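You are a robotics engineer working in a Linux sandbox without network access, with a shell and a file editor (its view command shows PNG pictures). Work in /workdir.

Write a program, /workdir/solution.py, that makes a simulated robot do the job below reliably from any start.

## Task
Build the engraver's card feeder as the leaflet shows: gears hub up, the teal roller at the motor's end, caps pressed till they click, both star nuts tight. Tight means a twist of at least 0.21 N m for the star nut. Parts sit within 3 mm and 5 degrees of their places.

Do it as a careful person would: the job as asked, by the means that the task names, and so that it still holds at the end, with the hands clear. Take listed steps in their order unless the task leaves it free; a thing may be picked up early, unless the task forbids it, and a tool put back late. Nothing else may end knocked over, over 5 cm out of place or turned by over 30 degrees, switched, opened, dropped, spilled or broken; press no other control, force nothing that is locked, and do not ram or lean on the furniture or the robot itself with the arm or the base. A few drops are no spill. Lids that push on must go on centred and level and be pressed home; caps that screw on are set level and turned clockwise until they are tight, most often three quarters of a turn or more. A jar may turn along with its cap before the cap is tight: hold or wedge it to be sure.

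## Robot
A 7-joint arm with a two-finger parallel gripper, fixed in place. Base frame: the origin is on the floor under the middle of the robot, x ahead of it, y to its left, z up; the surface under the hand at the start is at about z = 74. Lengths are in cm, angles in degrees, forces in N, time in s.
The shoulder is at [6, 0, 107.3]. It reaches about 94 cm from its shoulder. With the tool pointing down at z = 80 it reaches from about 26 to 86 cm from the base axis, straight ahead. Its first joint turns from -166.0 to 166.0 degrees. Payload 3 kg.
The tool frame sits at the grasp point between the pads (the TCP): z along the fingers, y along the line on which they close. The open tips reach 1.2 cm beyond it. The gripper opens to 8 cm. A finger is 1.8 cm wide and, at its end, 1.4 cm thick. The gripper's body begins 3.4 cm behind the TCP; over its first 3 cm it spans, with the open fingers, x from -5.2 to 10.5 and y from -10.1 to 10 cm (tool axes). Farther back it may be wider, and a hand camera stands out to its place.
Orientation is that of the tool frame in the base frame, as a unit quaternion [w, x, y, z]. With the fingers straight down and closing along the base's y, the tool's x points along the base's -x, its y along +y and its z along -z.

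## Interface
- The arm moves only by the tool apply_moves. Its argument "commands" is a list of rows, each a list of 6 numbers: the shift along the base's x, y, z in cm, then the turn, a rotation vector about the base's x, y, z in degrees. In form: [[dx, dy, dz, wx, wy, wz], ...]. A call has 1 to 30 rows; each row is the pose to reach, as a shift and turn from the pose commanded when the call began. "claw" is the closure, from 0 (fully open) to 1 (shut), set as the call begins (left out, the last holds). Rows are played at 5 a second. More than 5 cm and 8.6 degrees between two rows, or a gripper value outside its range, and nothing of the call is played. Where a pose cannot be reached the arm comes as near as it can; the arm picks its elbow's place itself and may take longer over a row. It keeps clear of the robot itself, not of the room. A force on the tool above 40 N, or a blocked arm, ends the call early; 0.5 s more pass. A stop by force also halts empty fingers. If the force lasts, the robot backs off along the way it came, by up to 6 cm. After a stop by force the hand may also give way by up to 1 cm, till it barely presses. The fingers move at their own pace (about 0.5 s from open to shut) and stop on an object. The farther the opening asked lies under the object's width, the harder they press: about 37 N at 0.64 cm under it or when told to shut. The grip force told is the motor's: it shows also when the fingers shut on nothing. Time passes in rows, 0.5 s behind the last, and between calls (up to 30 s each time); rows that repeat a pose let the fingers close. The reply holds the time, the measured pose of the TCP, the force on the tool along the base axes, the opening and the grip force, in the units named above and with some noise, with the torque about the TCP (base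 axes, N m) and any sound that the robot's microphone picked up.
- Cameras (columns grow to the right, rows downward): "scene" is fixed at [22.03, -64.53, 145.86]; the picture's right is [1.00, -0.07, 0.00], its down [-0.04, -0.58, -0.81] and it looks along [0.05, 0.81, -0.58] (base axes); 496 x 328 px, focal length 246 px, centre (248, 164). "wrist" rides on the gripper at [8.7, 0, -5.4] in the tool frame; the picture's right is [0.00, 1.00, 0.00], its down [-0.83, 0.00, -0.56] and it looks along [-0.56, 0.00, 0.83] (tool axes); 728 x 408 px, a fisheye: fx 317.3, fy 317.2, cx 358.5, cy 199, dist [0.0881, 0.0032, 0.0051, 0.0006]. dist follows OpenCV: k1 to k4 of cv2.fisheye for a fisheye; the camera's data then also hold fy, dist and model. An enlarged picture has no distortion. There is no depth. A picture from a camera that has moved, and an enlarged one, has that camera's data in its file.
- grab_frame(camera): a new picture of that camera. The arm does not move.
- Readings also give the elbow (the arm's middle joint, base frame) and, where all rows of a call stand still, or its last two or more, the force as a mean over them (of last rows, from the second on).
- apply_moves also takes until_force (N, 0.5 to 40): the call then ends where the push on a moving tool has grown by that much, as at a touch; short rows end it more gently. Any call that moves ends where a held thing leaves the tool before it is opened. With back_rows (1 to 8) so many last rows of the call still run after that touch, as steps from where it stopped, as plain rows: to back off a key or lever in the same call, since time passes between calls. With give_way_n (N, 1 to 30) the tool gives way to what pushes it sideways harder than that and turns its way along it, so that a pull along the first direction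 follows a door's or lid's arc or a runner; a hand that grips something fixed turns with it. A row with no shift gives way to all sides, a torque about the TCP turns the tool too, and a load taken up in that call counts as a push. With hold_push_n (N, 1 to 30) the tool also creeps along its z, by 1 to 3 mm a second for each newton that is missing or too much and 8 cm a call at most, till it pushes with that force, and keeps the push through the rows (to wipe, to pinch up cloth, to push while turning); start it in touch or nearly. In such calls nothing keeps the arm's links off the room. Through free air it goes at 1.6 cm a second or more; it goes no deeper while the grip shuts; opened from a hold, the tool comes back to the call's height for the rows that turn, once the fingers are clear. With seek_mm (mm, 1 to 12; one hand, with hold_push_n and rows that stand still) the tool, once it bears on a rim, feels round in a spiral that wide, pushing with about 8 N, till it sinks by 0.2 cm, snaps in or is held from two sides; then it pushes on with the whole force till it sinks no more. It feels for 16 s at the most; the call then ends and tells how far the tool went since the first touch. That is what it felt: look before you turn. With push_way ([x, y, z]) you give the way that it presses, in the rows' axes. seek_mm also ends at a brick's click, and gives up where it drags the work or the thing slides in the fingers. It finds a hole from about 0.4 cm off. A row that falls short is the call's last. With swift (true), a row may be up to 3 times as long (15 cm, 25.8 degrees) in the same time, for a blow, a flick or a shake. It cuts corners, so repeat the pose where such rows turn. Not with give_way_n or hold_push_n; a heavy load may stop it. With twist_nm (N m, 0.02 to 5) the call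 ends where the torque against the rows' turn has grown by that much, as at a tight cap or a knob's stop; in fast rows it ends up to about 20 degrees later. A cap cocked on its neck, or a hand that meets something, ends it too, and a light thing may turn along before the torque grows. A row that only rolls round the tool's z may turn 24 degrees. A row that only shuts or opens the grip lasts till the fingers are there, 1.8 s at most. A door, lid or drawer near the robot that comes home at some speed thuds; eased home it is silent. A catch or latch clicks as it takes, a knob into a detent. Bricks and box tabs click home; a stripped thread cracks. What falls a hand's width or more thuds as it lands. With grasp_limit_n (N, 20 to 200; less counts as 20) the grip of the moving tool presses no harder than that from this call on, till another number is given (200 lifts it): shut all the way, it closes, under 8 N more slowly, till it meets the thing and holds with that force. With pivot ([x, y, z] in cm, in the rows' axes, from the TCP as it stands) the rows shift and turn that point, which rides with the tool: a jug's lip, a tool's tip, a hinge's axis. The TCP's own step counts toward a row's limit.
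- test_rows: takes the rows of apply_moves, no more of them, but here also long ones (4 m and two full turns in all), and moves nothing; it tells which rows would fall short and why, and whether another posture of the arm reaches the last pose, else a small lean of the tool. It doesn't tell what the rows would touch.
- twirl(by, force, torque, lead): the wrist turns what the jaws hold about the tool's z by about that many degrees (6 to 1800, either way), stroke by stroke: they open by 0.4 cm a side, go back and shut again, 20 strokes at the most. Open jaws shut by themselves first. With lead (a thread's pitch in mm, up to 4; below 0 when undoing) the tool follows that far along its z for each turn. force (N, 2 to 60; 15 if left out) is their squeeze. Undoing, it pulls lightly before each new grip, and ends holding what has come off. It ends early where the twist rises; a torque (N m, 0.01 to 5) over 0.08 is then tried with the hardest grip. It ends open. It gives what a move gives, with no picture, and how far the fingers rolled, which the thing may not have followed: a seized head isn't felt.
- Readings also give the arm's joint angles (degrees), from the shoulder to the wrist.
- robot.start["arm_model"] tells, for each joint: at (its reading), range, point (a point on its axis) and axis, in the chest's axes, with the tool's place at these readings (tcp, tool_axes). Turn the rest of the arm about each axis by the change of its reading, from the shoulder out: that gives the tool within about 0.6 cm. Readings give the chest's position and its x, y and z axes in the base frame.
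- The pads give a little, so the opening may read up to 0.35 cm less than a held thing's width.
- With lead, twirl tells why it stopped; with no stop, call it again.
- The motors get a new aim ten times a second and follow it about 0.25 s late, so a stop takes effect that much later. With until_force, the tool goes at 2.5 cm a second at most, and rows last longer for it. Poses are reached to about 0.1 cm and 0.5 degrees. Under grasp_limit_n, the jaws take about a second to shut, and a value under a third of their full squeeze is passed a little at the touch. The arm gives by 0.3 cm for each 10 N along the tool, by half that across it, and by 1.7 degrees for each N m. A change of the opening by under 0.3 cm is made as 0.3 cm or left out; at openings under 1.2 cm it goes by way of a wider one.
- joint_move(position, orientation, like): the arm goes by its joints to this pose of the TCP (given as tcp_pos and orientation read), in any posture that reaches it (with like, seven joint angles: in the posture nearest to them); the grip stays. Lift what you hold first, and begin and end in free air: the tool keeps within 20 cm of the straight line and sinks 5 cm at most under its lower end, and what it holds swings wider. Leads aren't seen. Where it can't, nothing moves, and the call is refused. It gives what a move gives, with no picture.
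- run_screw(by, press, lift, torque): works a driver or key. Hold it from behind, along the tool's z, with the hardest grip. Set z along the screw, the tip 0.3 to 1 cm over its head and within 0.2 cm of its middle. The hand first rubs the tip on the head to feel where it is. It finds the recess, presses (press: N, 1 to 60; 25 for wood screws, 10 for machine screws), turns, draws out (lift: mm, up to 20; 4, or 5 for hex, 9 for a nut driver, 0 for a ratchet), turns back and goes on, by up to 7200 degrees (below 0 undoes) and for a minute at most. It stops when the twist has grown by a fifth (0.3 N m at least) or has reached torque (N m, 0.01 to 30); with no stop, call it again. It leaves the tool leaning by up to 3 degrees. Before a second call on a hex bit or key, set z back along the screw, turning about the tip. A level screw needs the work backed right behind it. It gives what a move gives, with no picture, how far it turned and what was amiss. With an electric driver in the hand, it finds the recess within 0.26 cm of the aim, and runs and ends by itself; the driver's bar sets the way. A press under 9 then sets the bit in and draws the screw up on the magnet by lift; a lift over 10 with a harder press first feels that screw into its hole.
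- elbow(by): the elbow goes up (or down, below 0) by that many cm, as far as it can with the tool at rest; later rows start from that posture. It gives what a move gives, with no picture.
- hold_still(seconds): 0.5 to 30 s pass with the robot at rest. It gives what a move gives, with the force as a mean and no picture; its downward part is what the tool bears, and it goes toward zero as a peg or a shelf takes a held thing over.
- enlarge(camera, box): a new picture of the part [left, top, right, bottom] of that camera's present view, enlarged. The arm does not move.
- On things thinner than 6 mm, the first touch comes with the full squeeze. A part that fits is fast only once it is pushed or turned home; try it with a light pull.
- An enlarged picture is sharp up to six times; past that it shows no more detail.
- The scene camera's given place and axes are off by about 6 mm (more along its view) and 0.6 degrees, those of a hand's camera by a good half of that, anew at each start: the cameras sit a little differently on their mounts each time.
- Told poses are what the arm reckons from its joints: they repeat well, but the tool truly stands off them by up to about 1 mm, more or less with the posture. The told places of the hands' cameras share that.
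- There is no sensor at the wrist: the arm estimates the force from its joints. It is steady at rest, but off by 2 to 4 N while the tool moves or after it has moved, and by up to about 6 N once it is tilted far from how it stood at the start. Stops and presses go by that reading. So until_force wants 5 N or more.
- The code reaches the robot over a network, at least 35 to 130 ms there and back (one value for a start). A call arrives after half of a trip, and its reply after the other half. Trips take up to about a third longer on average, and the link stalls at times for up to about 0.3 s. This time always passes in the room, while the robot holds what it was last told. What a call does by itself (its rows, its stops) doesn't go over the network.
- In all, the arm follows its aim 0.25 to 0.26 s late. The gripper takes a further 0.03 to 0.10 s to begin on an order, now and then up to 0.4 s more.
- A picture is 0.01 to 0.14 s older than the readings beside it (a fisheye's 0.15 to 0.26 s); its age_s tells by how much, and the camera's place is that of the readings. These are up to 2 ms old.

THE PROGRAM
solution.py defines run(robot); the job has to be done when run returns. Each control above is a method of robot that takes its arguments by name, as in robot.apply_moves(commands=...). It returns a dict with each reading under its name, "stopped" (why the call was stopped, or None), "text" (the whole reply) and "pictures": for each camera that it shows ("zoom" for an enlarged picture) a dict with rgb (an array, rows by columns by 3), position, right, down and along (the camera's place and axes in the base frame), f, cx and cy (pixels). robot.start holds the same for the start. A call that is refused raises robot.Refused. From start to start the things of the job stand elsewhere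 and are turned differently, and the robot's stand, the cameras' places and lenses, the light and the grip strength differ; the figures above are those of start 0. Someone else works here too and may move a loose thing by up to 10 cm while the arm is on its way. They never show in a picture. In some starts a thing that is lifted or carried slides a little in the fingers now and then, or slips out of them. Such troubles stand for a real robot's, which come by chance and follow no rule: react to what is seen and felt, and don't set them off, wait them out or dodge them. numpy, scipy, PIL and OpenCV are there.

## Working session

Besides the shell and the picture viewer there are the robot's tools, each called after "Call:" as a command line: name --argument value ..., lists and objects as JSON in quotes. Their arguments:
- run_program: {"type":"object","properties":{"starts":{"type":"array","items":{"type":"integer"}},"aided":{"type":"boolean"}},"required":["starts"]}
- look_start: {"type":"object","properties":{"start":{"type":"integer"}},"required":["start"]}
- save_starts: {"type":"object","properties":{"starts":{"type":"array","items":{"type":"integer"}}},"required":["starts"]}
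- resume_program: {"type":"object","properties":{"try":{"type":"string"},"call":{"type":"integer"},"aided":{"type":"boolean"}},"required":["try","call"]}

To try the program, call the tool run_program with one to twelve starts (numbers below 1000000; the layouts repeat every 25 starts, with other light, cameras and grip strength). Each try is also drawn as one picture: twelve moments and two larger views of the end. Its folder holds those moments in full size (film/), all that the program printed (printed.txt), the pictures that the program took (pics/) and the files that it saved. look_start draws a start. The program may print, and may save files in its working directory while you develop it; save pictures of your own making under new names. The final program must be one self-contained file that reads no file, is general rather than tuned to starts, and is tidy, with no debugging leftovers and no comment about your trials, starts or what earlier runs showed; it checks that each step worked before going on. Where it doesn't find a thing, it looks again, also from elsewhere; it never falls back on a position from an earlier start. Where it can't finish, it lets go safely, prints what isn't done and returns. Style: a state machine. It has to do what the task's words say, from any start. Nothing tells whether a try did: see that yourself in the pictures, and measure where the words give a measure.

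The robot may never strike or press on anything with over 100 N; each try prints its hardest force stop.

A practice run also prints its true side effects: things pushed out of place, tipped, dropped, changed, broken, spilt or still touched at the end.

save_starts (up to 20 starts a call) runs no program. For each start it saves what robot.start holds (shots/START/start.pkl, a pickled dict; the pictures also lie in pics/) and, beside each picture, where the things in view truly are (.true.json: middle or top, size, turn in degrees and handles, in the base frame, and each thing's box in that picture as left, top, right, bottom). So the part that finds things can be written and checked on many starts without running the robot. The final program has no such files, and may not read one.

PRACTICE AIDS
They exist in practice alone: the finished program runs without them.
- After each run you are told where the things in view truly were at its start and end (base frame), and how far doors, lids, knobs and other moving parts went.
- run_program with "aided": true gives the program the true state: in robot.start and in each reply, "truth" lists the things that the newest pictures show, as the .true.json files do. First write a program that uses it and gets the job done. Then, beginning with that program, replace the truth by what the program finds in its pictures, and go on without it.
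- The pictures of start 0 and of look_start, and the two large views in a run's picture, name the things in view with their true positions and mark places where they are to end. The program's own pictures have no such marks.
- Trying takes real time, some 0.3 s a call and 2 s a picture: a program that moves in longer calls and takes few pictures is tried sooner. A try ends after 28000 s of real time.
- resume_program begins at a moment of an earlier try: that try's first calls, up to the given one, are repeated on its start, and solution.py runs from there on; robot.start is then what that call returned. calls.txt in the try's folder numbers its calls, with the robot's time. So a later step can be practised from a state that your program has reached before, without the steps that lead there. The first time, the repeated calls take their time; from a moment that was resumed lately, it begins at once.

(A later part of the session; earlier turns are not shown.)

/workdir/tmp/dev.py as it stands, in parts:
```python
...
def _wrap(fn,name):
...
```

```bash
cd /workdir && cat src/d_main.py
```

```text
# ---------------------------------------------------------------- the job

CARRY_HEIGHT = 3.0       # of a carried part over the table
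FREE_Z = 108.0           # from here up the hand is clear of everything
SURVEY_Z = 118.0
SWEEPS = ((38, 0), (50, 12), (38, -12))     # radius of the hand's arc, and shift of its stops along it
CHASSIS_VIEWS = ((-60, 10), (0, 28), (70, 10), (150, 20))     # twist and pitch of the hand
NUT_LEAD = 1.25          # mm
PATIENCE = 20            # visits to one state for one part


class State(Enum):
    SURVEY = auto()      # find the chassis and the leaflet
    CALIBRATE = auto()   # find the camera's error on its mount, then the loose parts
    CHOOSE = auto()      # pick the part for the next step of the leaflet
    SEARCH = auto()      # look for a part that is not where it was
    LOCATE = auto()      # look at the part from close by
    GRASP = auto()
    CARRY = auto()
    SET_DOWN = auto()    # put the part back on the table, upright, to take it anew
    ALIGN = auto()       # measure the chassis and the held part from over the pin
    THREAD = auto()      # lower the part onto its pin
    SCREW = auto()       # run a star nut down its thread
    RELEASE = auto()
    CHECK = auto()       # see how the part sits
    PRESS = auto()       # click a cap home, or push down a part that sticks
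    TIGHTEN = auto()     # give a star nut its last twist
    FINISH = auto()


class Builder:
    def __init__(self, robot):
        self.arm, self.bench = Arm(robot), Bench()
        self.todo = leaflet_jobs()
        self.views = []                          # of the last sweep over the table
        self.leaflet_view = None
        self.part = None                         # the part in work, as it was last seen
        self.hold = self.target = None           # its pose in the hand, and where that is to take it
        self.last_place = None                   # where a missing part was last known to be
        self.yaw_before_twist = None
        self.visits = Counter()                  # to each state, since the last part was fitted
        self.searches = 0                        # for the part in work, with no clue to its place

    @property
    def job(self):
        return self.todo[0]

    def run(self):
        state = State.SURVEY
        while state is not State.FINISH:
            state = self.step(state)
        self.finish()

    def step(self, state):
        self.visits[state] += 1
        if self.visits[state] > PATIENCE:
            print(f"Giving up: the step '{state.name.lower()}' keeps failing.")
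            return State.FINISH
        try:
            return getattr(self, state.name.lower())()
        except self.arm.robot.Refused:
            return state

    # ---- moving and looking

    def travel(self, target, opening=None):
        """Takes the tool to the target, over whatever is in the way. Tells whether it got there."""
        arm = self.arm
        solids = fingers(round(max(opening or 0, arm.opening), 1)).solids + HAND_BODY + (self.hold.solids() if self.hold else [])
        options = {} if opening is None else {"claw": 1 - opening / FULL_OPENING}
        for retry in (False, True):
            if arm.elbow_swing() > (30 if arm.tool[2, 3] > FREE_Z - 12 else 65):
                self.rise_to(FREE_Z)
                arm.straighten()
            corners = self.bench.route(arm.aim, drawn_in(target), solids, low=self.hold is not None, level=retry)
            if arm.follow(in_steps(corners, 2.2 if self.hold else 4.5), **options):
                return True
            if self.hold and arm.empty():
                break
            self.rise_to(arm.tool[2, 3] + 2)
        return False

    def rise_to(self, z):
        if z > self.arm.aim[2, 3]:
            self.arm.move(raised(self.arm.aim, z - self.arm.aim[2, 3]), 1.5 if self.hold else 3.0)

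    def rise_over_chassis(self):
        self.rise_to(TABLE_Z + POST_TOP + 1.7 + TIP)

    def sweep(self, number):
        """Takes a wide picture of the table and one of its far side from each of six places."""
        radius, offset = SWEEPS[number % len(SWEEPS)]
        azimuths = np.arange(-45, 106, 30) + offset
        if azimuth_of(place_of(self.arm.tool)) > azimuths.mean():
            azimuths = azimuths[::-1]
        self.rise_to(FREE_Z)
        self.views = []
        for azimuth in azimuths:
            self.travel(hand(polar(radius, azimuth, SURVEY_Z), azimuth), FULL_OPENING)
            self.views.append(self.arm.look([polar(r, azimuth, TABLE_Z) for r in (radius - 6, 93)]))
            self.views.append(self.arm.look([polar(r, azimuth + aside, TABLE_Z) for r in (48, 92) for aside in (-16, 16)]))

    def take_stock(self, views, middle, half, sought=None):
        """Puts what these views show in place of what was thought to lie there, and gives what they show.

        The sought kind of part is found even if it has tipped over, or has fallen onto the chassis or the deck.
        """
        bench = self.bench
        found = []
        for view in views:
            view.screens += bench.fixtures() + bench.on_chassis()
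            area = (middle, half) if len(views) == 1 else view.area()
            found += find_small_parts(view, bench.table, *area, lambda shape, at: shape is sought and bench.open_table(at))
        wanted = [job.shape for job in self.todo]
        plates = [find_plate(views, bench.table, shape, middle, half + 10) for shape in PLATES if shape in wanted]
        found = distinct(thing for thing in found if not thing.tipped() or bench.open_table(thing.middle()))
        found += [thing for thing in plates if thing]

        def outdated(thing):
            if thing.shape in PLATES:
                return any(other.shape is thing.shape for other in found)
            in_area = np.abs(thing.pose[:2, 3] - middle[:2]).max() < half - 3
            in_view = in_area and any(view.sees(thing.skin()).mean() > 0.9 for view in views)
            return in_view or any(apart(thing.pose, other.pose) < 1.5 for other in found)

        kept = [thing for thing in bench.loose if not outdated(thing)]
        if sought in SMALL_PARTS and sum(thing.shape is sought and thing.score > 0.75 for thing in kept + found) < wanted.count(sought):
            fallen = []
            for base in [bench.chassis] + [thing for thing in kept + found + bench.on_chassis() if thing.shape is DECK]:
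                fallen += find_on_top(best_view(views, base), bench.table, middle, half, sought, base)
            found += distinct(fallen)[:1]
        bench.loose = [thing for thing in kept if not outdated(thing)] + found
        return found

    def still_holding(self):
        if not self.arm.empty():
            return True
        self.hold, self.last_place = None, place_of(self.arm.tool)
        return False

    def measure_chassis(self, screens=()):
        """Updates the chassis' pose from where the hand is. Tells whether it was seen well."""
        bench = self.bench
        view = self.arm.look(bench.chassis.skin(), bench.on_chassis() + list(screens))
        level = upright((*bench.chassis.pose[:2, 3], TABLE_Z), yaw_of(bench.chassis.pose))
        spread = (1, 1, 0.05, 0.1, 0.1, 3)
        fit = view.fit(CHASSIS, level, spread, 0.15)
        if fit.score < 0.6:
            fit = fit_flat(view, CHASSIS, level, spread)
        if fit.score >= 0.6:
            bench.chassis.pose = fit.pose
        return fit.score >= 0.6

    def find_chassis_again(self):
        bench, arm = self.bench, self.arm
        middle = place_of(bench.chassis.pose)
        self.travel(arm.aimed(middle, 36, azimuth_of(middle), 15))
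        view = arm.look(middle + ring(24, 0)[0], [bench.leaflet])
        found = find_chassis([view])
        if found:
            bench.chassis = found[0]

    # ---- finding the way about

    def survey(self):
        bench, attempt = self.bench, self.visits[State.SURVEY]
        self.sweep(attempt - 1)
        found = find_chassis(self.views[::2])
        if found is None:
            return State.SURVEY
        bench.chassis, bench.table = found
        spot = spot_leaflet(self.views[::2], bench.table, place_of(bench.chassis.pose))
        azimuth = azimuth_of(place_of(spot.pose))
        self.travel(hand(polar(42, azimuth, SURVEY_Z), azimuth, -15))
        self.leaflet_view = self.arm.look(mapped(spot.pose, [(x, y, 0) for x in (-4, 30) for y in (-26, 26)]), [bench.chassis])
        bench.leaflet = fit_leaflet(self.leaflet_view, spot.pose)
        return State.CALIBRATE if bench.leaflet.score > 0.7 - 0.1 * attempt else State.SURVEY

    def calibrate(self):
        bench, arm = self.bench, self.arm
        views, fits = [], []
        for twist, pitch in CHASSIS_VIEWS:
            middle = mapped(bench.chassis.pose, (0, 0, 2.5))
            self.travel(arm.aimed(middle, 30, azimuth_of(middle) + twist, pitch))
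            view = arm.look(bench.chassis.skin())
            fit = fit_flat(view, CHASSIS, bench.chassis.pose, (1, 1, 0.5, 0.5, 0.5, 5))
            if fit.score > 0.7:
                views.append(view)
                fits.append(fit)
        if len(fits) < 3:
            return State.SURVEY
        arm.mount_error, bench.chassis.pose = solve_mount_error(views, fits)
        for view in self.views + [self.leaflet_view]:
            view.pose = view.told @ arm.mount_error
        bench.leaflet = fit_leaflet(self.leaflet_view, bench.leaflet.pose)
        self.take_stock(self.views, *WORK_AREA)
        bench.outline, bench.bare = map_table(self.views, bench.table)
        plates = [thing for shape in PLATES for thing in bench.loose if thing.shape is shape]
        if len(plates) == 2:
            side = np.sign(mapped(inverse(plates[0].pose), place_of(plates[1].pose))[1])
            bench.rest = Thing(REST, upright((*plates[0].pose[:2, 3], TABLE_Z), yaw_of(plates[0].pose) + 90 - 90 * side))
        return State.CHOOSE

    # ---- fetching a part

    def choose(self):
        if not self.todo:
            return State.FINISH
        bench = self.bench

        def rank(thing):
            sought_in_vain = sum(apart(thing.pose, blank) < 1.5 for blank in bench.blanks)
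            out_of_the_way = thing.skin()[:, 2].min() < TABLE_Z + 0.7
            doubt = max(0.0, 0.85 - thing.score) + 0.05 * thing.tipped()
            return sought_in_vain, out_of_the_way, doubt, apart(thing.pose, bench.chassis.pose)

        parts = sorted((thing for thing in bench.loose if thing.shape is self.job.shape), key=rank)
        self.part = next((thing for thing in parts if bench.grasps(thing)), None)
        return State.LOCATE if self.part else State.SEARCH

    def search(self):
        """Looks where the part was lost, and then by turns at the chassis and over the whole table."""
        if self.last_place is not None:
            self.look_around(self.last_place, 22)
            self.last_place = None
            return State.CHOOSE
        self.searches += 1
        if self.searches > 4 * len(SWEEPS):
            print(f"Giving up: no {self.job.shape.name} is to be found where the hand can take it.")
            return State.FINISH
        if self.searches % 2:
            self.look_around(place_of(self.bench.chassis.pose), 15, *CHASSIS_VIEWS[self.searches // 2 % len(CHASSIS_VIEWS)])
        else:
            self.sweep(self.searches // 2)
            self.take_stock(self.views, *WORK_AREA, self.job.shape)
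        return State.CHOOSE

    def look_around(self, place, half, twist=0, pitch=10):
        middle = np.r_[place[:2], TABLE_Z]
        self.rise_over_chassis()
        self.travel(self.arm.aimed(middle, 34, azimuth_of(middle) + twist, pitch), FULL_OPENING)
        self.take_stock([self.arm.look(middle + ring(half, 0)[0])], middle, half, self.job.shape)

    def locate(self):
        bench, shape, middle = self.bench, self.job.shape, self.part.middle()
        grasp = bench.best_grasp(self.job, self.part)
        if grasp is None:
            return State.CHOOSE
        height, half = (17, 13) if shape in PLATES else (8, 6)
        self.travel(raised(grasp, height), FULL_OPENING)
        found = self.take_stock([self.arm.look(middle + ring(half, 0)[0])], middle, half + 3, shape)
        bench.loose = [thing for thing in bench.loose if thing is not self.part]
        found = [thing for thing in found if thing.shape is shape]
        if not found:
            bench.blanks.append(self.part.pose)
            bench.misses.append(grasp)
            if self.part.tipped() or self.part.score < 0.8:
                return State.CHOOSE
            self.last_place = middle
            return State.SEARCH
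        self.part = min(found, key=lambda thing: apart(thing.pose, self.part.pose) + 40 * max(0.0, 0.85 - thing.score))
        return State.GRASP if np.linalg.norm(self.part.middle() - middle) < 3 else State.LOCATE

    def grasp(self):
        bench, arm = self.bench, self.arm
        grasp = bench.best_grasp(self.job, self.part)
        if grasp is None:
            return State.CHOOSE
        planned = hold_in(grasp, self.part)
        if self.travel(raised(grasp, CARRY_HEIGHT), planned.gap()) and arm.move(grasp, 0.8, until_force=12):
            arm.jaws(0)
            if planned.fits(arm.opening):
                self.hold = hold_in(arm.tool, self.part)
                bench.loose.remove(self.part)
                self.rise_to(arm.aim[2, 3] + CARRY_HEIGHT)
                return State.CARRY
            arm.jaws(planned.gap())
        bench.misses.append(grasp)
        self.rise_to(grasp[2, 3] + CARRY_HEIGHT)
        return State.LOCATE

    def hover(self):
        """The tool pose that holds the part over its pin and over all the others."""
        z = self.bench.chassis.pose[2, 3] + max(self.job.pin_top + 1.8, POST_TOP + 0.8)
        return self.hold.tool_for(raised(self.target, z - self.target[2, 3]))

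    def carry(self):
        if not self.still_holding():
            return State.SEARCH
        self.target = self.bench.placing(self.job, self.hold)
        if self.target is None:
            return State.SET_DOWN
        tool = self.hover()
        if self.job.shape in PLATES:
            tool = raised(tool @ pose((0, 7, 0)), 3)
        self.travel(tool)
        return State.ALIGN if self.still_holding() else State.SEARCH

    def set_down(self):
        bench, arm, hold = self.bench, self.arm, self.hold
        tool = bench.parking(hold, place_of(arm.tool))
        if tool is None:
            return State.FINISH
        arrived = self.travel(raised(tool, CARRY_HEIGHT))
        if not self.still_holding():
            return State.SEARCH
        if not arrived:
            return State.SET_DOWN
        arm.move(tool, 0.4, until_force=6)
        arm.jaws(hold.gap())
        middle = Thing(hold.shape, arm.tool @ hold.local).middle()
        self.hold, self.last_place = None, middle
        self.rise_to(arm.aim[2, 3] + CARRY_HEIGHT + 1)
        return State.SEARCH

    # ---- fitting it

    def align(self):
        bench, arm, job = self.bench, self.arm, self.job
        held = Thing(job.shape, arm.tool @ self.hold.local)
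        chassis_seen = self.measure_chassis([held])
        held = fit_held(arm.look(held.skin()), job.shape, arm.tool @ self.hold.local)
        if not self.still_holding():
            return State.CHECK
        if held.score < 0.55:
            return State.CARRY if self.visits[State.ALIGN] % 2 else State.SET_DOWN
        self.hold.local = inverse(arm.tool) @ held.pose
        if not chassis_seen:
            self.find_chassis_again()
            return State.CARRY
        self.target = bench.placing(job, self.hold, heading_of(arm.tool))
        if self.target is None:
            return State.SET_DOWN
        turned = np.linalg.norm(step_to(arm.tool, self.hover())[3:]) > 20
        return State.CARRY if turned and self.visits[State.ALIGN] < 4 else State.THREAD

    def thread(self):
        arm, job = self.arm, self.job
        end = self.hold.tool_for(self.target)
        at_tip = raised(end, self.bench.chassis.pose[2, 3] + job.pin_top - self.target[2, 3])
        entered = False
        if self.travel(self.hover()) and arm.move(raised(at_tip, 0.4), 1.5, until_force=12):
            entered = arm.lower(raised(at_tip, -0.45), 0.15)
        if not self.still_holding():
            return State.CHECK
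        if not entered:
            self.rise_to(self.hover()[2, 3])
            return State.CARRY
        if job.shape in (CAP, STAR_NUT):
            arm.move(raised(end, 0.1), 0.15, until_force=8)
        else:
            arm.lower(raised(end, 0.1), 0.4)
        self.part = Thing(job.shape, arm.tool @ self.hold.local)
        return State.SCREW if job.shape is STAR_NUT else State.RELEASE

    def screw(self):
        bench, arm = self.bench, self.arm
        if self.hold is None:
            gap = STAR_NUT.width + APPROACH_GAP
            grasp = bench.over(mapped(self.part.pose, (0, 0, STAR_NUT.grip_z)), gap, heading_of(arm.tool))
            self.travel(raised(grasp, 2), gap)
            arm.move(grasp, 0.4, until_force=10)
        self.hold = self.yaw_before_twist = None
        turns = max(0.0, self.part.pose[2, 3] - bench.seat(self.job)[2, 3]) * 10 / NUT_LEAD + 1
        arm.screw_down(360 * turns, NUT_LEAD)
        self.rise_over_chassis()
        arm.unwind()
        return State.CHECK

    def release(self):
        self.arm.jaws(self.job.shape.width + RELEASE_GAP)
        self.hold = None
        self.rise_over_chassis()
        return State.CHECK

    def look_at_seat(self):
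        """The part as it sits on its pin, or None if it is not seen there from any of three sides."""
        bench, arm, job = self.bench, self.arm, self.job
        for attempt in range(3):
            if attempt:
                point = np.r_[bench.seat(job)[:2, 3], TABLE_Z + POST_TOP + 4]
                self.travel(bench.over(point, FULL_OPENING, heading_of(arm.tool) + 100), FULL_OPENING)
                self.measure_chassis()
            seat = bench.seat(job)
            view = arm.look(np.r_[Thing(job.shape, seat).skin(), mapped(seat, ring(3, 1)[0])], bench.on_chassis() + [bench.chassis])
            fit = fit_on_pin(view, job.shape, seat, job.pin_top - job.z)
            if fit.score > 0.55:
                return fit
        return None

    def check(self):
        bench, arm, job = self.bench, self.arm, self.job
        arm.jaws(FULL_OPENING)
        self.part = self.look_at_seat()
        if self.part is None:
            self.last_place = place_of(bench.seat(job))
            return State.SEARCH
        proud = self.part.pose[2, 3] - bench.seat(job)[2, 3] > 0.22
        if job.shape is STAR_NUT:
            if self.yaw_before_twist is None:
                return State.SCREW if proud else State.TIGHTEN
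            followed = wrapped(self.yaw_before_twist - yaw_of(self.part.pose) - 20, 60) + 20
            if followed > 5:
                return State.SCREW if followed > 32 else State.TIGHTEN
        elif proud or job.shape is CAP and "snap" not in arm.sounds and self.visits[State.PRESS] < 3:
            return State.PRESS
        bench.fitted.append(self.todo.pop(0))
        bench.misses, bench.blanks = [], []
        self.visits, self.searches, self.yaw_before_twist = Counter(), 0, None
        arm.sounds.clear()
        return State.CHOOSE

    def touch_top(self, opening, offset=0.0):
        """Brings the finger tips down on the part in work."""
        arm = self.arm
        tool = self.bench.over(mapped(self.part.pose, (offset, 0, self.part.shape.height)), opening, heading_of(arm.tool))
        arm.jaws(opening)
        self.travel(raised(tool, 1.5))
        arm.move(raised(tool, 0.3), 0.6, until_force=8)
        return tool

    def press(self):
        shape = self.job.shape
        if shape is CAP:
            tool = self.touch_top(0.0)
            self.arm.move(raised(tool, -1.8), 0.1, until_force=28 if self.visits[State.PRESS] == 1 else 33)
        else:
            tool = self.touch_top(0.0, 2.8 * (-1) ** self.visits[State.PRESS]) if shape in PLATES else self.touch_top(1.1)
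            self.arm.lower(raised(tool, self.bench.seat(self.job)[2, 3] - self.part.pose[2, 3]), 0.2)
        self.rise_over_chassis()
        return State.CHECK

    def tighten(self):
        """Turns the tips on the nut's top under 30 N. They slide at about 0.3 N m, more than a weak grip holds."""
        arm = self.arm
        tool = self.touch_top(1.6)
        arm.move(raised(tool, -0.8), 0.15, until_force=8)
        arm.follow([arm.aim] * 8, hold_push_n=30)
        arm.follow(in_steps([arm.aim, arm.aim @ pose(turn=(0, 0, 40))], 1, 2.0), hold_push_n=30)
        if arm.reply["contact_force"][2] > 22:
            self.yaw_before_twist = yaw_of(self.part.pose)
        arm.move(raised(arm.aim, 2.5), 0.8)
        self.rise_over_chassis()
        return State.CHECK

    def finish(self):
        if self.hold and self.still_holding():
            self.set_down()
        if self.hold:
            self.arm.jaws(FULL_OPENING)
        self.rise_to(TABLE_Z + 20)
        print("Not done: " + ", ".join(map(str, self.todo)) + "." if self.todo else "The card feeder is built.")


def run(robot):
    Builder(robot).run()
```

```bash
cd /workdir && cat tmp/dev.py; cat tmp/x7.py; cat build.sh; cat tmp/off.py; cat tmp/sum.sh
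```

```text
# ================= dev
import pickle as _pk, time as _time
_print=print
def print(*a,**k):
    with open('log.txt','a') as f: _print(*a,file=f,**k)
_N=[0]; _G=[0]; _LAST=[None]; _B=[None]; _VERB=True
def _f(p): return f"[{p[0,3]:.2f} {p[1,3]:.2f} {p[2,3]:.2f}] yaw {yaw_of(p):.1f} lean {lean_of(p):.1f}"
_look=Arm.look
def look(self,points,screens=()):
    v=_look(self,points,screens); _N[0]+=1; v.n=_N[0]; return v
Arm.look=look
def _overlay(view,things,name):
    im=view.rgb[:,:,::-1].copy()
    for t in things:
        pts,tan=view.edges(t.shape,t.pose)
        if len(pts)==0: continue
        px,nm=view.normals(t.pose,pts,tan); off,w=view.find_edges(px,nm,3)
        for p,o,ww in zip(px,off,w): cv2.circle(im,(int(p[0]*16),int(p[1]*16)),20,(0,255,0) if ww>.5 and abs(o)<1.2 else (255,0,255),-1,cv2.LINE_AA,4)
    cv2.putText(im,f"{view.n} {name} "+" ".join(f"{t.score:.2f}" for t in things),(5,22),0,.7,(0,255,255),2)
    cv2.imwrite(f"ov_{view.n:03d}_{name}.jpg",im,[1,85])
_depth=[0]
def _wrap(fn,name):
    def w(*a,**k):
        _depth[0]+=1
        try: r=fn(*a,**k)
        finally: _depth[0]-=1
        if _depth[0]==0:
            view=a[0][0] if isinstance(a[0],list) else a[0]
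            ts=r if isinstance(r,list) else [r] if r else []
            if (not isinstance(a[0],list) or len(a[0])==1) and (ts or name!='plate'): _overlay(view,ts,name)
            if name=='small' and len(ts)>4 and not any(t.tipped() for t in ts): pass
            elif name=='small': print(f"   v{view.n} small",", ".join(f"{t.shape.name[:7]} {t.score:.2f}"+(f" TIPPED {lean_of(t.pose):.0f}" if t.tipped() else "") for t in ts))
            else:
                for t in ts:
                    b=_B[0]; rel=''
                    if name=='held': rel=' local '+str(np.round(place_of(inverse(b.arm.tool)@t.pose),3))+' exp '+str(np.round(place_of(inverse(b.arm.tool)@a[2]),3))
                    elif name in('fit','pin'): rel=' moved '+str(np.round(place_of(inverse(a[2])@t.pose),3))+str(np.round(turn_of(inverse(a[2])@t.pose),2))
                    print(f"   v{view.n} {name} {t.shape.name} {t.score:.2f} {_f(t.pose)}{rel}")
        return r
    return w
View.fit=_wrap(View.fit,'fit'); fit_flat=_wrap(fit_flat,'flat'); fit_held=_wrap(fit_held,'held'); find_small_parts=_wrap(find_small_parts,'small'); find_plate=_wrap(find_plate,'plate'); fit_on_pin=_wrap(fit_on_pin,'pin'); fit_leaflet=_wrap(fit_leaflet,'leaflet')
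class _Spy:
    def __init__(s,r): s.r=r; s.start=r.start; s.Refused=r.Refused; s.n=0
    def __getattr__(s,name):
        def call(**k):
            r=getattr(s.r,name)(**k); s.n+=1; _G[0]=max(_G[0],r.get('grip_force',0))
            if name not in('enlarge','hold_still','grab_frame','test_rows'):
                known=('t','tcp_pos','orientation','contact_force','wrist_torque','width','grip_force','joint angles','elbow','chest position','chest axes','pictures','text','truth','stopped','arm_model')
                ex={a:b for a,b in r.items() if a not in known and 'joints allow' not in a and not a.startswith('stopped') and a not in('mean force','stops so far')}
                o={a:(round(b,2) if isinstance(b,float) else b) for a,b in k.items() if a!='commands'}
                if _VERB or ex or r['stopped']:
                    q=r['joint angles']
                    print(f"  c{s.n} t{r['t']:.0f} {name[:5]} {len(k.get('commands',[]))} {o} -> {r['tcp_pos']} F{r['contact_force']} w{r['width']} g{r['grip_force']} q3 {q[2]:.0f} q7 {q[6]:.0f}",(r['stopped'] or '')[:70],ex or '')
            return r
        return call
def _snap(b,state,n):
    sh=lambda t:None if t is None else (t.shape.name,t.pose,t.score)
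    d=dict(state=state.name,call=n,mount=b.arm.mount,err=b.arm.mount_error,lens={k:v for k,v in b.arm.lens.items() if k!='rgb'},chassis=sh(b.bench.chassis),leaflet=sh(b.bench.leaflet),rest=sh(b.bench.rest),loose=[sh(t) for t in b.bench.loose],done=len(b.bench.fitted),n=_N[0],
           table=b.bench.table,outline=b.bench.outline,bare=b.bench.bare,part=sh(b.part),hold=b.hold and b.hold.local,target=b.target,last=b.last_place,aim=b.arm.aim,sounds=list(b.arm.sounds),ybt=b.yaw_before_twist)
    with open('snaps.pkl','ab') as f: _pk.dump(d,f)
_HOOK=lambda b:None; _EACH=lambda b,state:state; _RESUME=None; _STOP=99
def run(robot):
    spy=_Spy(robot); state=State.SURVEY; t0=_time.time()
    if _RESUME:
        d=_pk.loads(bytes.fromhex(_RESUME)); S={s.name:s for s in (*SMALL_PARTS,*PLATES,CHASSIS,REST,LEAFLET)}
        un=lambda t:None if t is None else Thing(S[t[0]],t[1],t[2])
        spy.start=dict(robot.start,pictures={'wrist':dict(d['lens'],rgb=np.zeros((408,728,3)))}); spy.n=d['call']; _N[0]=d['n']
    b=Builder(spy); _B[0]=b
    if _RESUME:
        b.arm.mount=d['mount']; b.arm.mount_error=d['err']; b.bench.chassis=un(d['chassis']); b.bench.leaflet=un(d['leaflet']); b.bench.rest=un(d['rest']); b.bench.loose=[un(t) for t in d['loose']]
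        b.bench.fitted=b.todo[:d['done']]; b.todo=b.todo[d['done']:]; state=State[d['state']]
        b.bench.table=d['table']; b.bench.outline=d.get('outline',np.float32([[-99,-99],[99,-99],[99,99],[-99,99]])); b.bench.bare=d['bare']; b.part=un(d['part']); b.target=d['target']; b.last_place=d['last']; b.arm.aim=d['aim']; b.arm.sounds=d['sounds']; b.yaw_before_twist=d['ybt']
        b.hold=None if d['hold'] is None else Hold(b.job.shape,d['hold'])
        b.part=next((t for t in b.bench.loose if b.part and np.allclose(t.pose,b.part.pose)),b.part)
        state=_HOOK(b) or state
    trail=[]
    while state is not State.FINISH:
        state=_EACH(b,state)
        if state is State.FINISH: break
        _snap(b,state,spy.n)
        if state is State.CHOOSE and len(b.bench.fitted)>=_STOP: break
        print(f"{state.name} {b.job if b.todo and state is State.CHOOSE else ''} c{spy.n}")
        prev=state; done=len(b.bench.fitted); trail.append(state.name[:3] if state.name not in('SEARCH','SET_DOWN') else f"{state.name}@{spy.n}")
        try: state=b.step(state)
        except Exception:
            import traceback; print(traceback.format_exc()); print('## CRASH',' '.join(trail)); return
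        if len(b.bench.fitted)>done:
            t=' '.join(trail); trail=[]
            for nominal in ('SUR CAL ','CHO LOC GRA CAR ALI THR REL CHE PRE CHE','CHO LOC GRA CAR ALI THR REL CHE','CHO LOC GRA CAR ALI THR SCR CHE TIG CHE TIG CHE'):
                if t.startswith(nominal) and (nominal[0]=='S' or t==nominal and ('PRE' not in t or b.bench.fitted[-1].shape is CAP)): t=t[len(nominal):]
            if t: print('##',done+1,b.bench.fitted[-1].shape.name,f'c{spy.n}:',t)
        if prev is State.CALIBRATE and state is State.CHOOSE:
            print('mount',np.round(place_of(b.arm.mount_error),3),np.round(turn_of(b.arm.mount_error),3),'chassis',_f(b.bench.chassis.pose),'leaflet',b.bench.leaflet and (_f(b.bench.leaflet.pose),b.bench.leaflet.score),'bare',len(b.bench.bare))
            print('loose',len(b.bench.loose),[(t.shape.name,np.round(place_of(t.pose),1).tolist()) for t in b.bench.loose])
            have,want=Counter(t.shape.name for t in b.bench.loose),Counter(j.shape.name for j in b.todo)
            if have!=want or b.bench.leaflet.score<.9 or _STOP==0: print('## survey missing',dict(want-have),'extra',dict(have-want),'leaflet',round(b.bench.leaflet.score,2),'low',[(t.shape.name,round(t.score,2)) for t in b.bench.loose if t.score<.85])
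    if _STOP==99: b.finish()
    print('## END done',len(b.bench.fitted),'calls',spy.n,'real',round(_time.time()-t0),'grip',_G[0],' '.join(trail))

_TIPPED=set(); _PLAN=[None]
def _EACH(b,state):
    arm,bench=b.arm,b.bench
    if state is not State.CARRY or not b.hold: return state
    seed=int(abs(bench.chassis.pose[0,3])*7+abs(bench.chassis.pose[1,3])*131)
    if _PLAN[0] is None: _PLAN[0]=np.random.default_rng(seed)
    rng=_PLAN[0]; n=len(bench.fitted)
    if n in _TIPPED: return state
    _TIPPED.add(n)
    if rng.random()>(_PP if b.job.shape in PLATES else _PS): return state
    b.target=bench.placing(b.job,b.hold)
    if b.target is None: return state
    tool=b.hover()
    if b.job.shape in PLATES: tool=raised(tool@pose((0,7,0)),3)
    path=in_steps(bench.route(arm.aim,drawn_in(tool),fingers(round(arm.opening,1)).solids+HAND_BODY+b.hold.solids(),True,False),2.2)
    over=[i for i,p in enumerate(path) if (np.abs(mapped(inverse(bench.chassis.pose),place_of(p))[:2])<(12,7)).all()]
    k=int(rng.integers(1,len(path))) if b.job.shape in PLATES else int(rng.choice(over[:-1] or over))
    arm.follow(path[:k+1]); arm.follow([path[min(k+1,len(path)-1)]],claw=0.0); arm.jaws(0)
    print('## dropped',n+1,b.job.shape.name,np.round(mapped(inverse(bench.chassis.pose),place_of(path[k])),1),f'c{arm.robot.n}')
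    return state
#!/bin/bash
# ./build.sh            -> clean solution.py ;  ./build.sh dev ["python line" ...] -> with dev patch
cd /workdir
python3 - "$@" <<'P'
import sys
parts=[open(f'src/{n}.py').read().strip('\n') for n in ('a_geom','b_vision','c_arm','d_main')]
s='\n\n\n'.join(parts)+'\n'
if len(sys.argv)>1:
    s+=open('tmp/dev.py').read()
    for a in sys.argv[2:]:
        if '@' in a and '=' not in a:
            import pickle
            run,call=a.split('@'); f=open(f'runs/{run}/snaps.pkl','rb'); ds=[]
            try:
                while True: ds.append(pickle.load(f))
            except EOFError: pass
            d=[d for d in ds if d['call']==int(call)][0]; print('resume at',d['state'],d['call'],'done',d['done'])
            s+=f"_RESUME='{pickle.dumps(d).hex()}'\n"
        elif a.endswith('.py'): s+=open(a).read()
        else: s+=a+'\n'
compile(s,'solution.py','exec'); open('solution.py','w').write(s)
P
import sys,json,glob,pickle,time; sys.path.insert(0,'/workdir'); sys.path.insert(0,'/workdir/tmp')
open('/workdir/tmp/clean.py','w').write('\n\n\n'.join(open(f).read().strip('\n') for f in sorted(glob.glob('/workdir/src/?_*.py')))+'\n')
from clean import *
import clean as S
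from mont import mont
def pics(run):
    out=[]
    for f in sorted(glob.glob(f'/workdir/runs/{run}/pics/*zoom*.png')):
        out.append(f)
    return out
def pic(run,n):
    f=pics(run)[n-1]; d=json.load(open(f[:-4]+'.json')); d['rgb']=cv2.imread(f)[:,:,::-1].copy(); return d
def snap(run,i=0):
    return pickle.load(open(sorted(glob.glob(f'/workdir/runs/{run}/snap_*.pkl'))[i],'rb'))
def snaps(run):
    f=open(f'/workdir/runs/{run}/snaps.pkl','rb'); ds=[]
    try:
        while True: ds.append(pickle.load(f))
    except EOFError: return ds
SH={s.name:s for s in (*SMALL_PARTS,*PLATES,CHASSIS,REST,LEAFLET)}
def un(t): return None if t is None else Thing(SH[t[0]],t[1],t[2])
def bench_of(d):
    b=Bench(); b.chassis=un(d['chassis']); b.leaflet=un(d['leaflet']); b.rest=un(d['rest']); b.loose=[un(t) for t in d['loose']]; b.fitted=leaflet_jobs()[:d['done']]; b.bare=d['bare']; return b
def surv(name):
    P=pickle.load(open(f'/workdir/surv/{name}.pkl','rb'))
    return [View(dict(p,rgb=cv2.imdecode(p['rgb'],1))) for p in P]
def truth(s):
    out=[]
    for f in glob.glob(f'/workdir/shots/{s if s<65 else s%25}/pics/*.true.json'):
        for t in json.load(open(f))['things']:
            if not any(o['name']==t['name'] and np.allclose(o['centre'],t['centre'],atol=.3) for o in out): out.append(t)
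    return out
NM={'drive gear':DRIVE_GEAR,'pinch roller':RED_ROLLER,'bearing bar':BAR,'shaft cap':CAP,'drive roller':DRIVE_ROLLER,'idler gear':IDLER_GEAR,'feeder chassis':CHASSIS,'spacer sleeve':SLEEVE,'cleaning roller':TEAL_ROLLER,'feeder deck':DECK,'star nut':STAR_NUT}
def true_things(s):
    out=[]
    for k in range(s%25,65,25):
        for t in truth(k):
            if t['name'] in NM:
                th=Thing(NM[t['name']],upright((*t['centre'][:2],t['foot_top_z'][0]),t['yaw']))
                if not any(apart(o.pose,th.pose)<.5 for o in out): out.append(th)
    return out
def start_view(s):
    p=pickle.load(open(f'/workdir/shots/{s}/start.pkl','rb'))['pictures']['wrist']
    K=np.array([[p['f'],0,p['cx']],[0,p['fy'],p['cy']],[0,0,1.]]); N=np.array([[340,0,320],[0,340,205],[0,0,1.]])
    im=cv2.fisheye.undistortImage(np.ascontiguousarray(p['rgb']),K,np.array(p['dist']),Knew=N,new_size=(640,300))
    return View(dict(p,rgb=im,f=340.,cx=320.,cy=205.))
def overlay(v,things,size=300,crop=None):
    im=v.rgb[:,:,::-1].copy()
    for t in things:
        m=replace(t.shape,creases=t.shape.creases+t.shape.teeth)
        for q in v.pixels(mapped(t.pose,v.edges(m,t.pose)[0])): cv2.circle(im,(int(q[0]*16),int(q[1]*16)),12,(0,0,255),-1,cv2.LINE_AA,4)
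        a,b=v.pixels(mapped(t.pose,[(0,0,t.shape.height/2),(0,0,t.shape.height+1.5)])); cv2.line(im,tuple(map(int,a)),tuple(map(int,b)),(255,0,0),1)
    if crop is not None:
        c=v.pixels(crop[0]); r=crop[1]*v.scale(crop[0]); im=cv2.getRectSubPix(im,(int(2*r),int(2*r)),(float(c[0]),float(c[1])))
    im=cv2.resize(im,(size,size),interpolation=cv2.INTER_AREA); cv2.putText(im,' '.join(f'{t.score:.2f}/{lean_of(t.pose):.0f}' for t in things),(3,14),0,.5,(0,255,255),1); return im
def sheet(ims,c):
    while len(ims)%c: ims.append(ims[0]*0)
    cv2.imwrite('/workdir/tmp/a.png',np.vstack([np.hstack(ims[i:i+c]) for i in range(0,len(ims),c)]))
def view_of(run,n):
    d=[d for d in snaps(run) if d['n']<n][-1]; b=bench_of(d); b.table=d['table']; b.outline=d['outline']
    v=View(pic(run,n),d['err']); v.screens=[Thing(fingers(8.0),v.told@inverse(d['mount']))]+b.fixtures()+b.on_chassis(); return v,b,d
#!/bin/bash
for d in $(ls -dv /workdir/runs/$1_start*); do echo "== $(basename $d) $(grep -o "hardest press[^}]*" $d/log.txt | tail -1)"; grep -h '^##\|^Giving' $d/log.txt | grep -v "^## tippedX\|missing {} extra {}" | sed -E 's/(CHO SEARCH@[0-9]+ ){3,}/CHO SEARCH... /g; s/CHO LOC GRA CAR ALI THR REL CHE/fit/; s/CHO LOC GRA CAR/take/g; s/(SET_DOWN@[0-9]+) SEARCH@[0-9]+/\1/g' | cut -c4-330; done
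```

```bash
cd /workdir && python3 - <<'P'
s=open('tmp/dev.py').read()
s=s.replace("fit_leaflet=_wrap(fit_leaflet,'leaflet')","fit_leaflet=_wrap(fit_leaflet,'leaflet'); find_on_top=_wrap(find_on_top,'top')")
s=s.replace("(ts or name!='plate')","(ts or name not in('plate','top'))")
open('tmp/dev.py','w').write(s)
P
cat tmp/m1.py; grep -n "## dropped" runs/032_start*/log.txt; awk '/## dropped/{c++} c>=1' runs/032_start18/log.txt | grep -v "^  c" | cut -c1-170 | head -40
```

```text
import sys,glob,cv2,numpy as np
ims=[]
for a in sys.argv[2:]:
    run,n=a.split(':'); f=sorted(glob.glob(f'/workdir/runs/{run}/ov_{int(n):03d}_*.jpg')) or [sorted(glob.glob(f'/workdir/runs/{run}/pics/*zoom*.png'))[int(n)-1]]
    ims.append(cv2.resize(cv2.imread(f[-1]),(int(sys.argv[1]),)*2,interpolation=cv2.INTER_AREA))
c=min(len(ims),max(2,1500//int(sys.argv[1])))
while len(ims)%c: ims.append(ims[0]*0)
cv2.imwrite('/workdir/tmp/a.png',np.vstack([np.hstack(ims[i:i+c]) for i in range(0,len(ims),c)]))
runs/032_start1/log.txt:221:## dropped 8 drive roller [1.7 4.2 8.2] c190
runs/032_start16/log.txt:141:## dropped 4 idler gear [-3.5 -4.3  8.9] c128
runs/032_start18/log.txt:61:## dropped 1 drive gear [-5.9 -6.2  8.6] c66
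runs/032_start20/log.txt:72:## dropped 2 drive gear [1.8 5.6 5.7] c73
runs/032_start24/log.txt:70:## dropped 2 drive gear [11.6 -5.9  5.8] c70
runs/032_start24/log.txt:116:## dropped 3 drive gear [11.6 -5.6  9.1] c104
runs/032_start24/log.txt:278:## dropped 6 deck [-2.8 -9.  13.8] c231
runs/032_start40/log.txt:172:## dropped 6 deck [  1.6 -12.3   6.8] c151
runs/032_start40/log.txt:329:## dropped 11 spacer sleeve [11.8 -2.5 10.2] c274
## dropped 1 drive gear [-5.9 -6.2  8.6] c66
CARRY  c66
SEARCH  c66
   v21 plate bearing bar 0.95 [14.04 75.13 75.36] yaw 148.0 lean 0.1
CHOOSE drive gear at the motor's end c70
LOCATE  c70
   v22 small drive g 1.00, idler g 1.00
GRASP  c73
CARRY  c77
ALIGN  c78
   v23 fit chassis 0.88 [30.85 48.69 74.05] yaw -116.3 lean 0.1 moved [-0.02  -0.049  0.048][-0.06 -0.1  -0.03]
   v24 held drive gear 0.90 [32.76 53.93 82.94] yaw -166.2 lean 0.4 local [-0.006  0.027  1.471] exp [-3.000e-03  1.000e-03  1.507e+00]
THREAD  c81
RELEASE  c85
CHECK  c87
   v25 pin drive gear 0.96 [32.72 53.98 75.37] yaw -116.3 lean 0.1 moved [0.032 0.015 0.032][0.1  0.01 0.  ]
## 1 drive gear c90: CHO LOC GRA LOC LOC GRA CAR SEARCH@66 CHO LOC GRA CAR ALI THR REL CHE
CHOOSE drive gear in the middle c90
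LOCATE  c90
   v26 small drive g 1.00, idler g 1.00
GRASP  c93
CARRY  c97
ALIGN  c98
   v27 fit chassis 0.93 [30.87 48.67 74.06] yaw -116.3 lean 0.1 moved [0.007 0.024 0.062][ 0.06 -0.04  0.04]
   v28 held drive gear 0.74 [30.15 48.98 82.87] yaw 113.7 lean 0.1 local [-0.118  0.017  1.515] exp [-8.800e-02  1.000e-03  1.528e+00]
THREAD  c101
RELEASE  c105
CHECK  c107
   v29 pin drive gear 0.88 [30.26 48.95 75.35] yaw -116.3 lean 0.1 moved [ 0.023  0.015 -0.008][-0.03  0.11  0.  ]
CHOOSE drive gear at the far end c110
SEARCH  c110
   v30 small idler g 1.00, red rol 1.00, drive r 0.98, spacer  0.93
CHOOSE drive gear at the far end c113
SEARCH  c113
   v31 small idler g 1.00, idler g 0.95
   v32 small idler g 0.97
   v34 small drive g 1.00, idler g 1.00, idler g 1.00
   v39 small 
   v40 small 
   v41 small 
```

```bash
cd /workdir && grep -v "^  c" runs/032_start18/log.txt | cut -c1-170 | sed -n 14,36p; python3 tmp/m1.py 500 032_start18:21 032_start18:30 032_start18:43
```

```text
   v11 small 
   v12 small 
   v1 plate deck 0.96 [9.99 68.44 75.31] yaw -32.2 lean 0.3
   v1 plate bearing bar 1.00 [14.12 75.03 75.35] yaw 147.9 lean 0.2
mount [ 0.24   0.056 -0.84 ] [-0.197 -0.318 -0.003] chassis [30.88 48.65 74.05] yaw -116.3 lean 0.2 leaflet ('[43.86 62.06 74.42] yaw 59.2 lean 59.9', 0.9885931611061096)
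loose 20 [('drive gear', [4.7, 53.2, 74.0]), ('drive gear', [11.1, 57.7, 74.0]), ('idler gear', [15.4, 51.3, 74.0]), ('drive gear', [25.5, 62.1, 74.0]), ('cap', [47.5, 51
CHOOSE drive gear at the motor's end c44
LOCATE  c44
   v18 small drive g 1.00
GRASP  c47
LOCATE  c52
   v19 small drive g 1.00
LOCATE  c56
   v20 small drive g 1.00
GRASP  c59
## dropped 1 drive gear [-5.9 -6.2  8.6] c66
CARRY  c66
SEARCH  c66
   v21 plate bearing bar 0.95 [14.04 75.13 75.36] yaw 148.0 lean 0.1
CHOOSE drive gear at the motor's end c70
LOCATE  c70
   v22 small drive g 1.00, idler g 1.00
GRASP  c73
```

View /workdir/tmp/a.png

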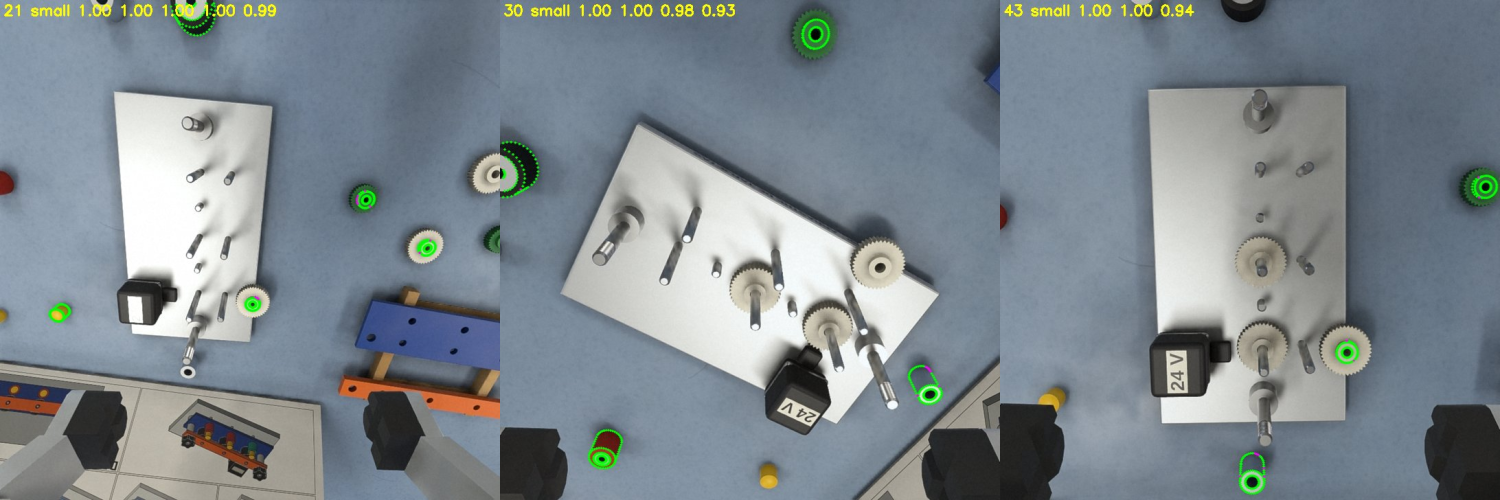

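```bash
cd /workdir && awk '/## dropped 8/{c++} c>=1' runs/032_start1/log.txt | grep -v "^  c" | cut -c1-150 | head -6; echo; awk '/## dropped 6/{c++} c>=1' runs/032_start24/log.txt | grep -v "^  c" | cut -c1-150 | head -12; echo;  awk '/## dropped 11/{c++} c>=1' runs/032_start40/log.txt | grep -v "^  c" | cut -c1-150 | head -14; cat tmp/t17.py; cat tmp/t11.py
```

```text
## dropped 8 drive roller [1.7 4.2 8.2] c190
CARRY  c190
SEARCH  c190
CHOOSE drive roller in the middle c194
LOCATE  c194
   v48 small drive r 0.98, star nu 0.97

## dropped 6 deck [-2.8 -9.  13.8] c231
CARRY  c231
SEARCH  c231
   v49 small 
   v49 plate deck 1.00 [52.53 52.10 73.93] yaw -177.6 lean 0.1
CHOOSE deck c234
SEARCH  c234
   v50 small 
   v50 plate deck 0.98 [52.53 52.14 73.86] yaw -177.5 lean 0.2
CHOOSE deck c237
SEARCH  c237
   v51 small 

## dropped 11 spacer sleeve [11.8 -2.5 10.2] c274
CARRY  c274
SEARCH  c274
   v62 small teal ro 1.00, cap 1.00, red rol 0.99, spacer  0.95, spacer  0.76 TIPPED 90
CHOOSE spacer sleeve at the far end c277
LOCATE  c277
   v63 small spacer  0.96
GRASP  c282
CHOOSE spacer sleeve at the far end c282
LOCATE  c282
   v64 small 
CHOOSE spacer sleeve at the far end c285
SEARCH  c285
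   v65 small teal ro 1.00, cap 1.00, spacer  0.96
from off import *
ims=[]
for n in (43,49):
    v,b,d=view_of('030_start15',n)
    for sh in (IDLER_GEAR,)+((SLEEVE,) if n==43 else ()):
        t0=time.time(); f=distinct(find_on_top(v,b.table,*WORK_AREA,sh,b.chassis)); print(n,sh.name,[(round(t.score,2),round(lean_of(t.pose)),np.round(t.middle(),1).tolist(),len(b.grasps(t))) for t in f],round(time.time()-t0))
from off import *
for run in ('030_start18','029_start18'):
  for d in snaps(run):
    if d['state']=='GRASP' and d['part'][0]=='spacer sleeve' and d['call']<330:
        b=bench_of(d); t=min(b.loose,key=lambda t:apart(t.pose,d['part'][1]))
        print(run,d['call'],np.round(t.middle(),2),'chassis',np.round(mapped(inverse(b.chassis.pose),place_of(t.pose)),2),'leaflet',np.round(mapped(LEAFLET_STANCE@inverse(b.leaflet.pose),place_of(t.pose)),2),len(b.grasps(t)),d['n'])
```

```bash
cd /workdir && python3 tmp/m1.py 500 032_start1:47 032_start24:49 032_start40:63
```

```text
(no output)
```

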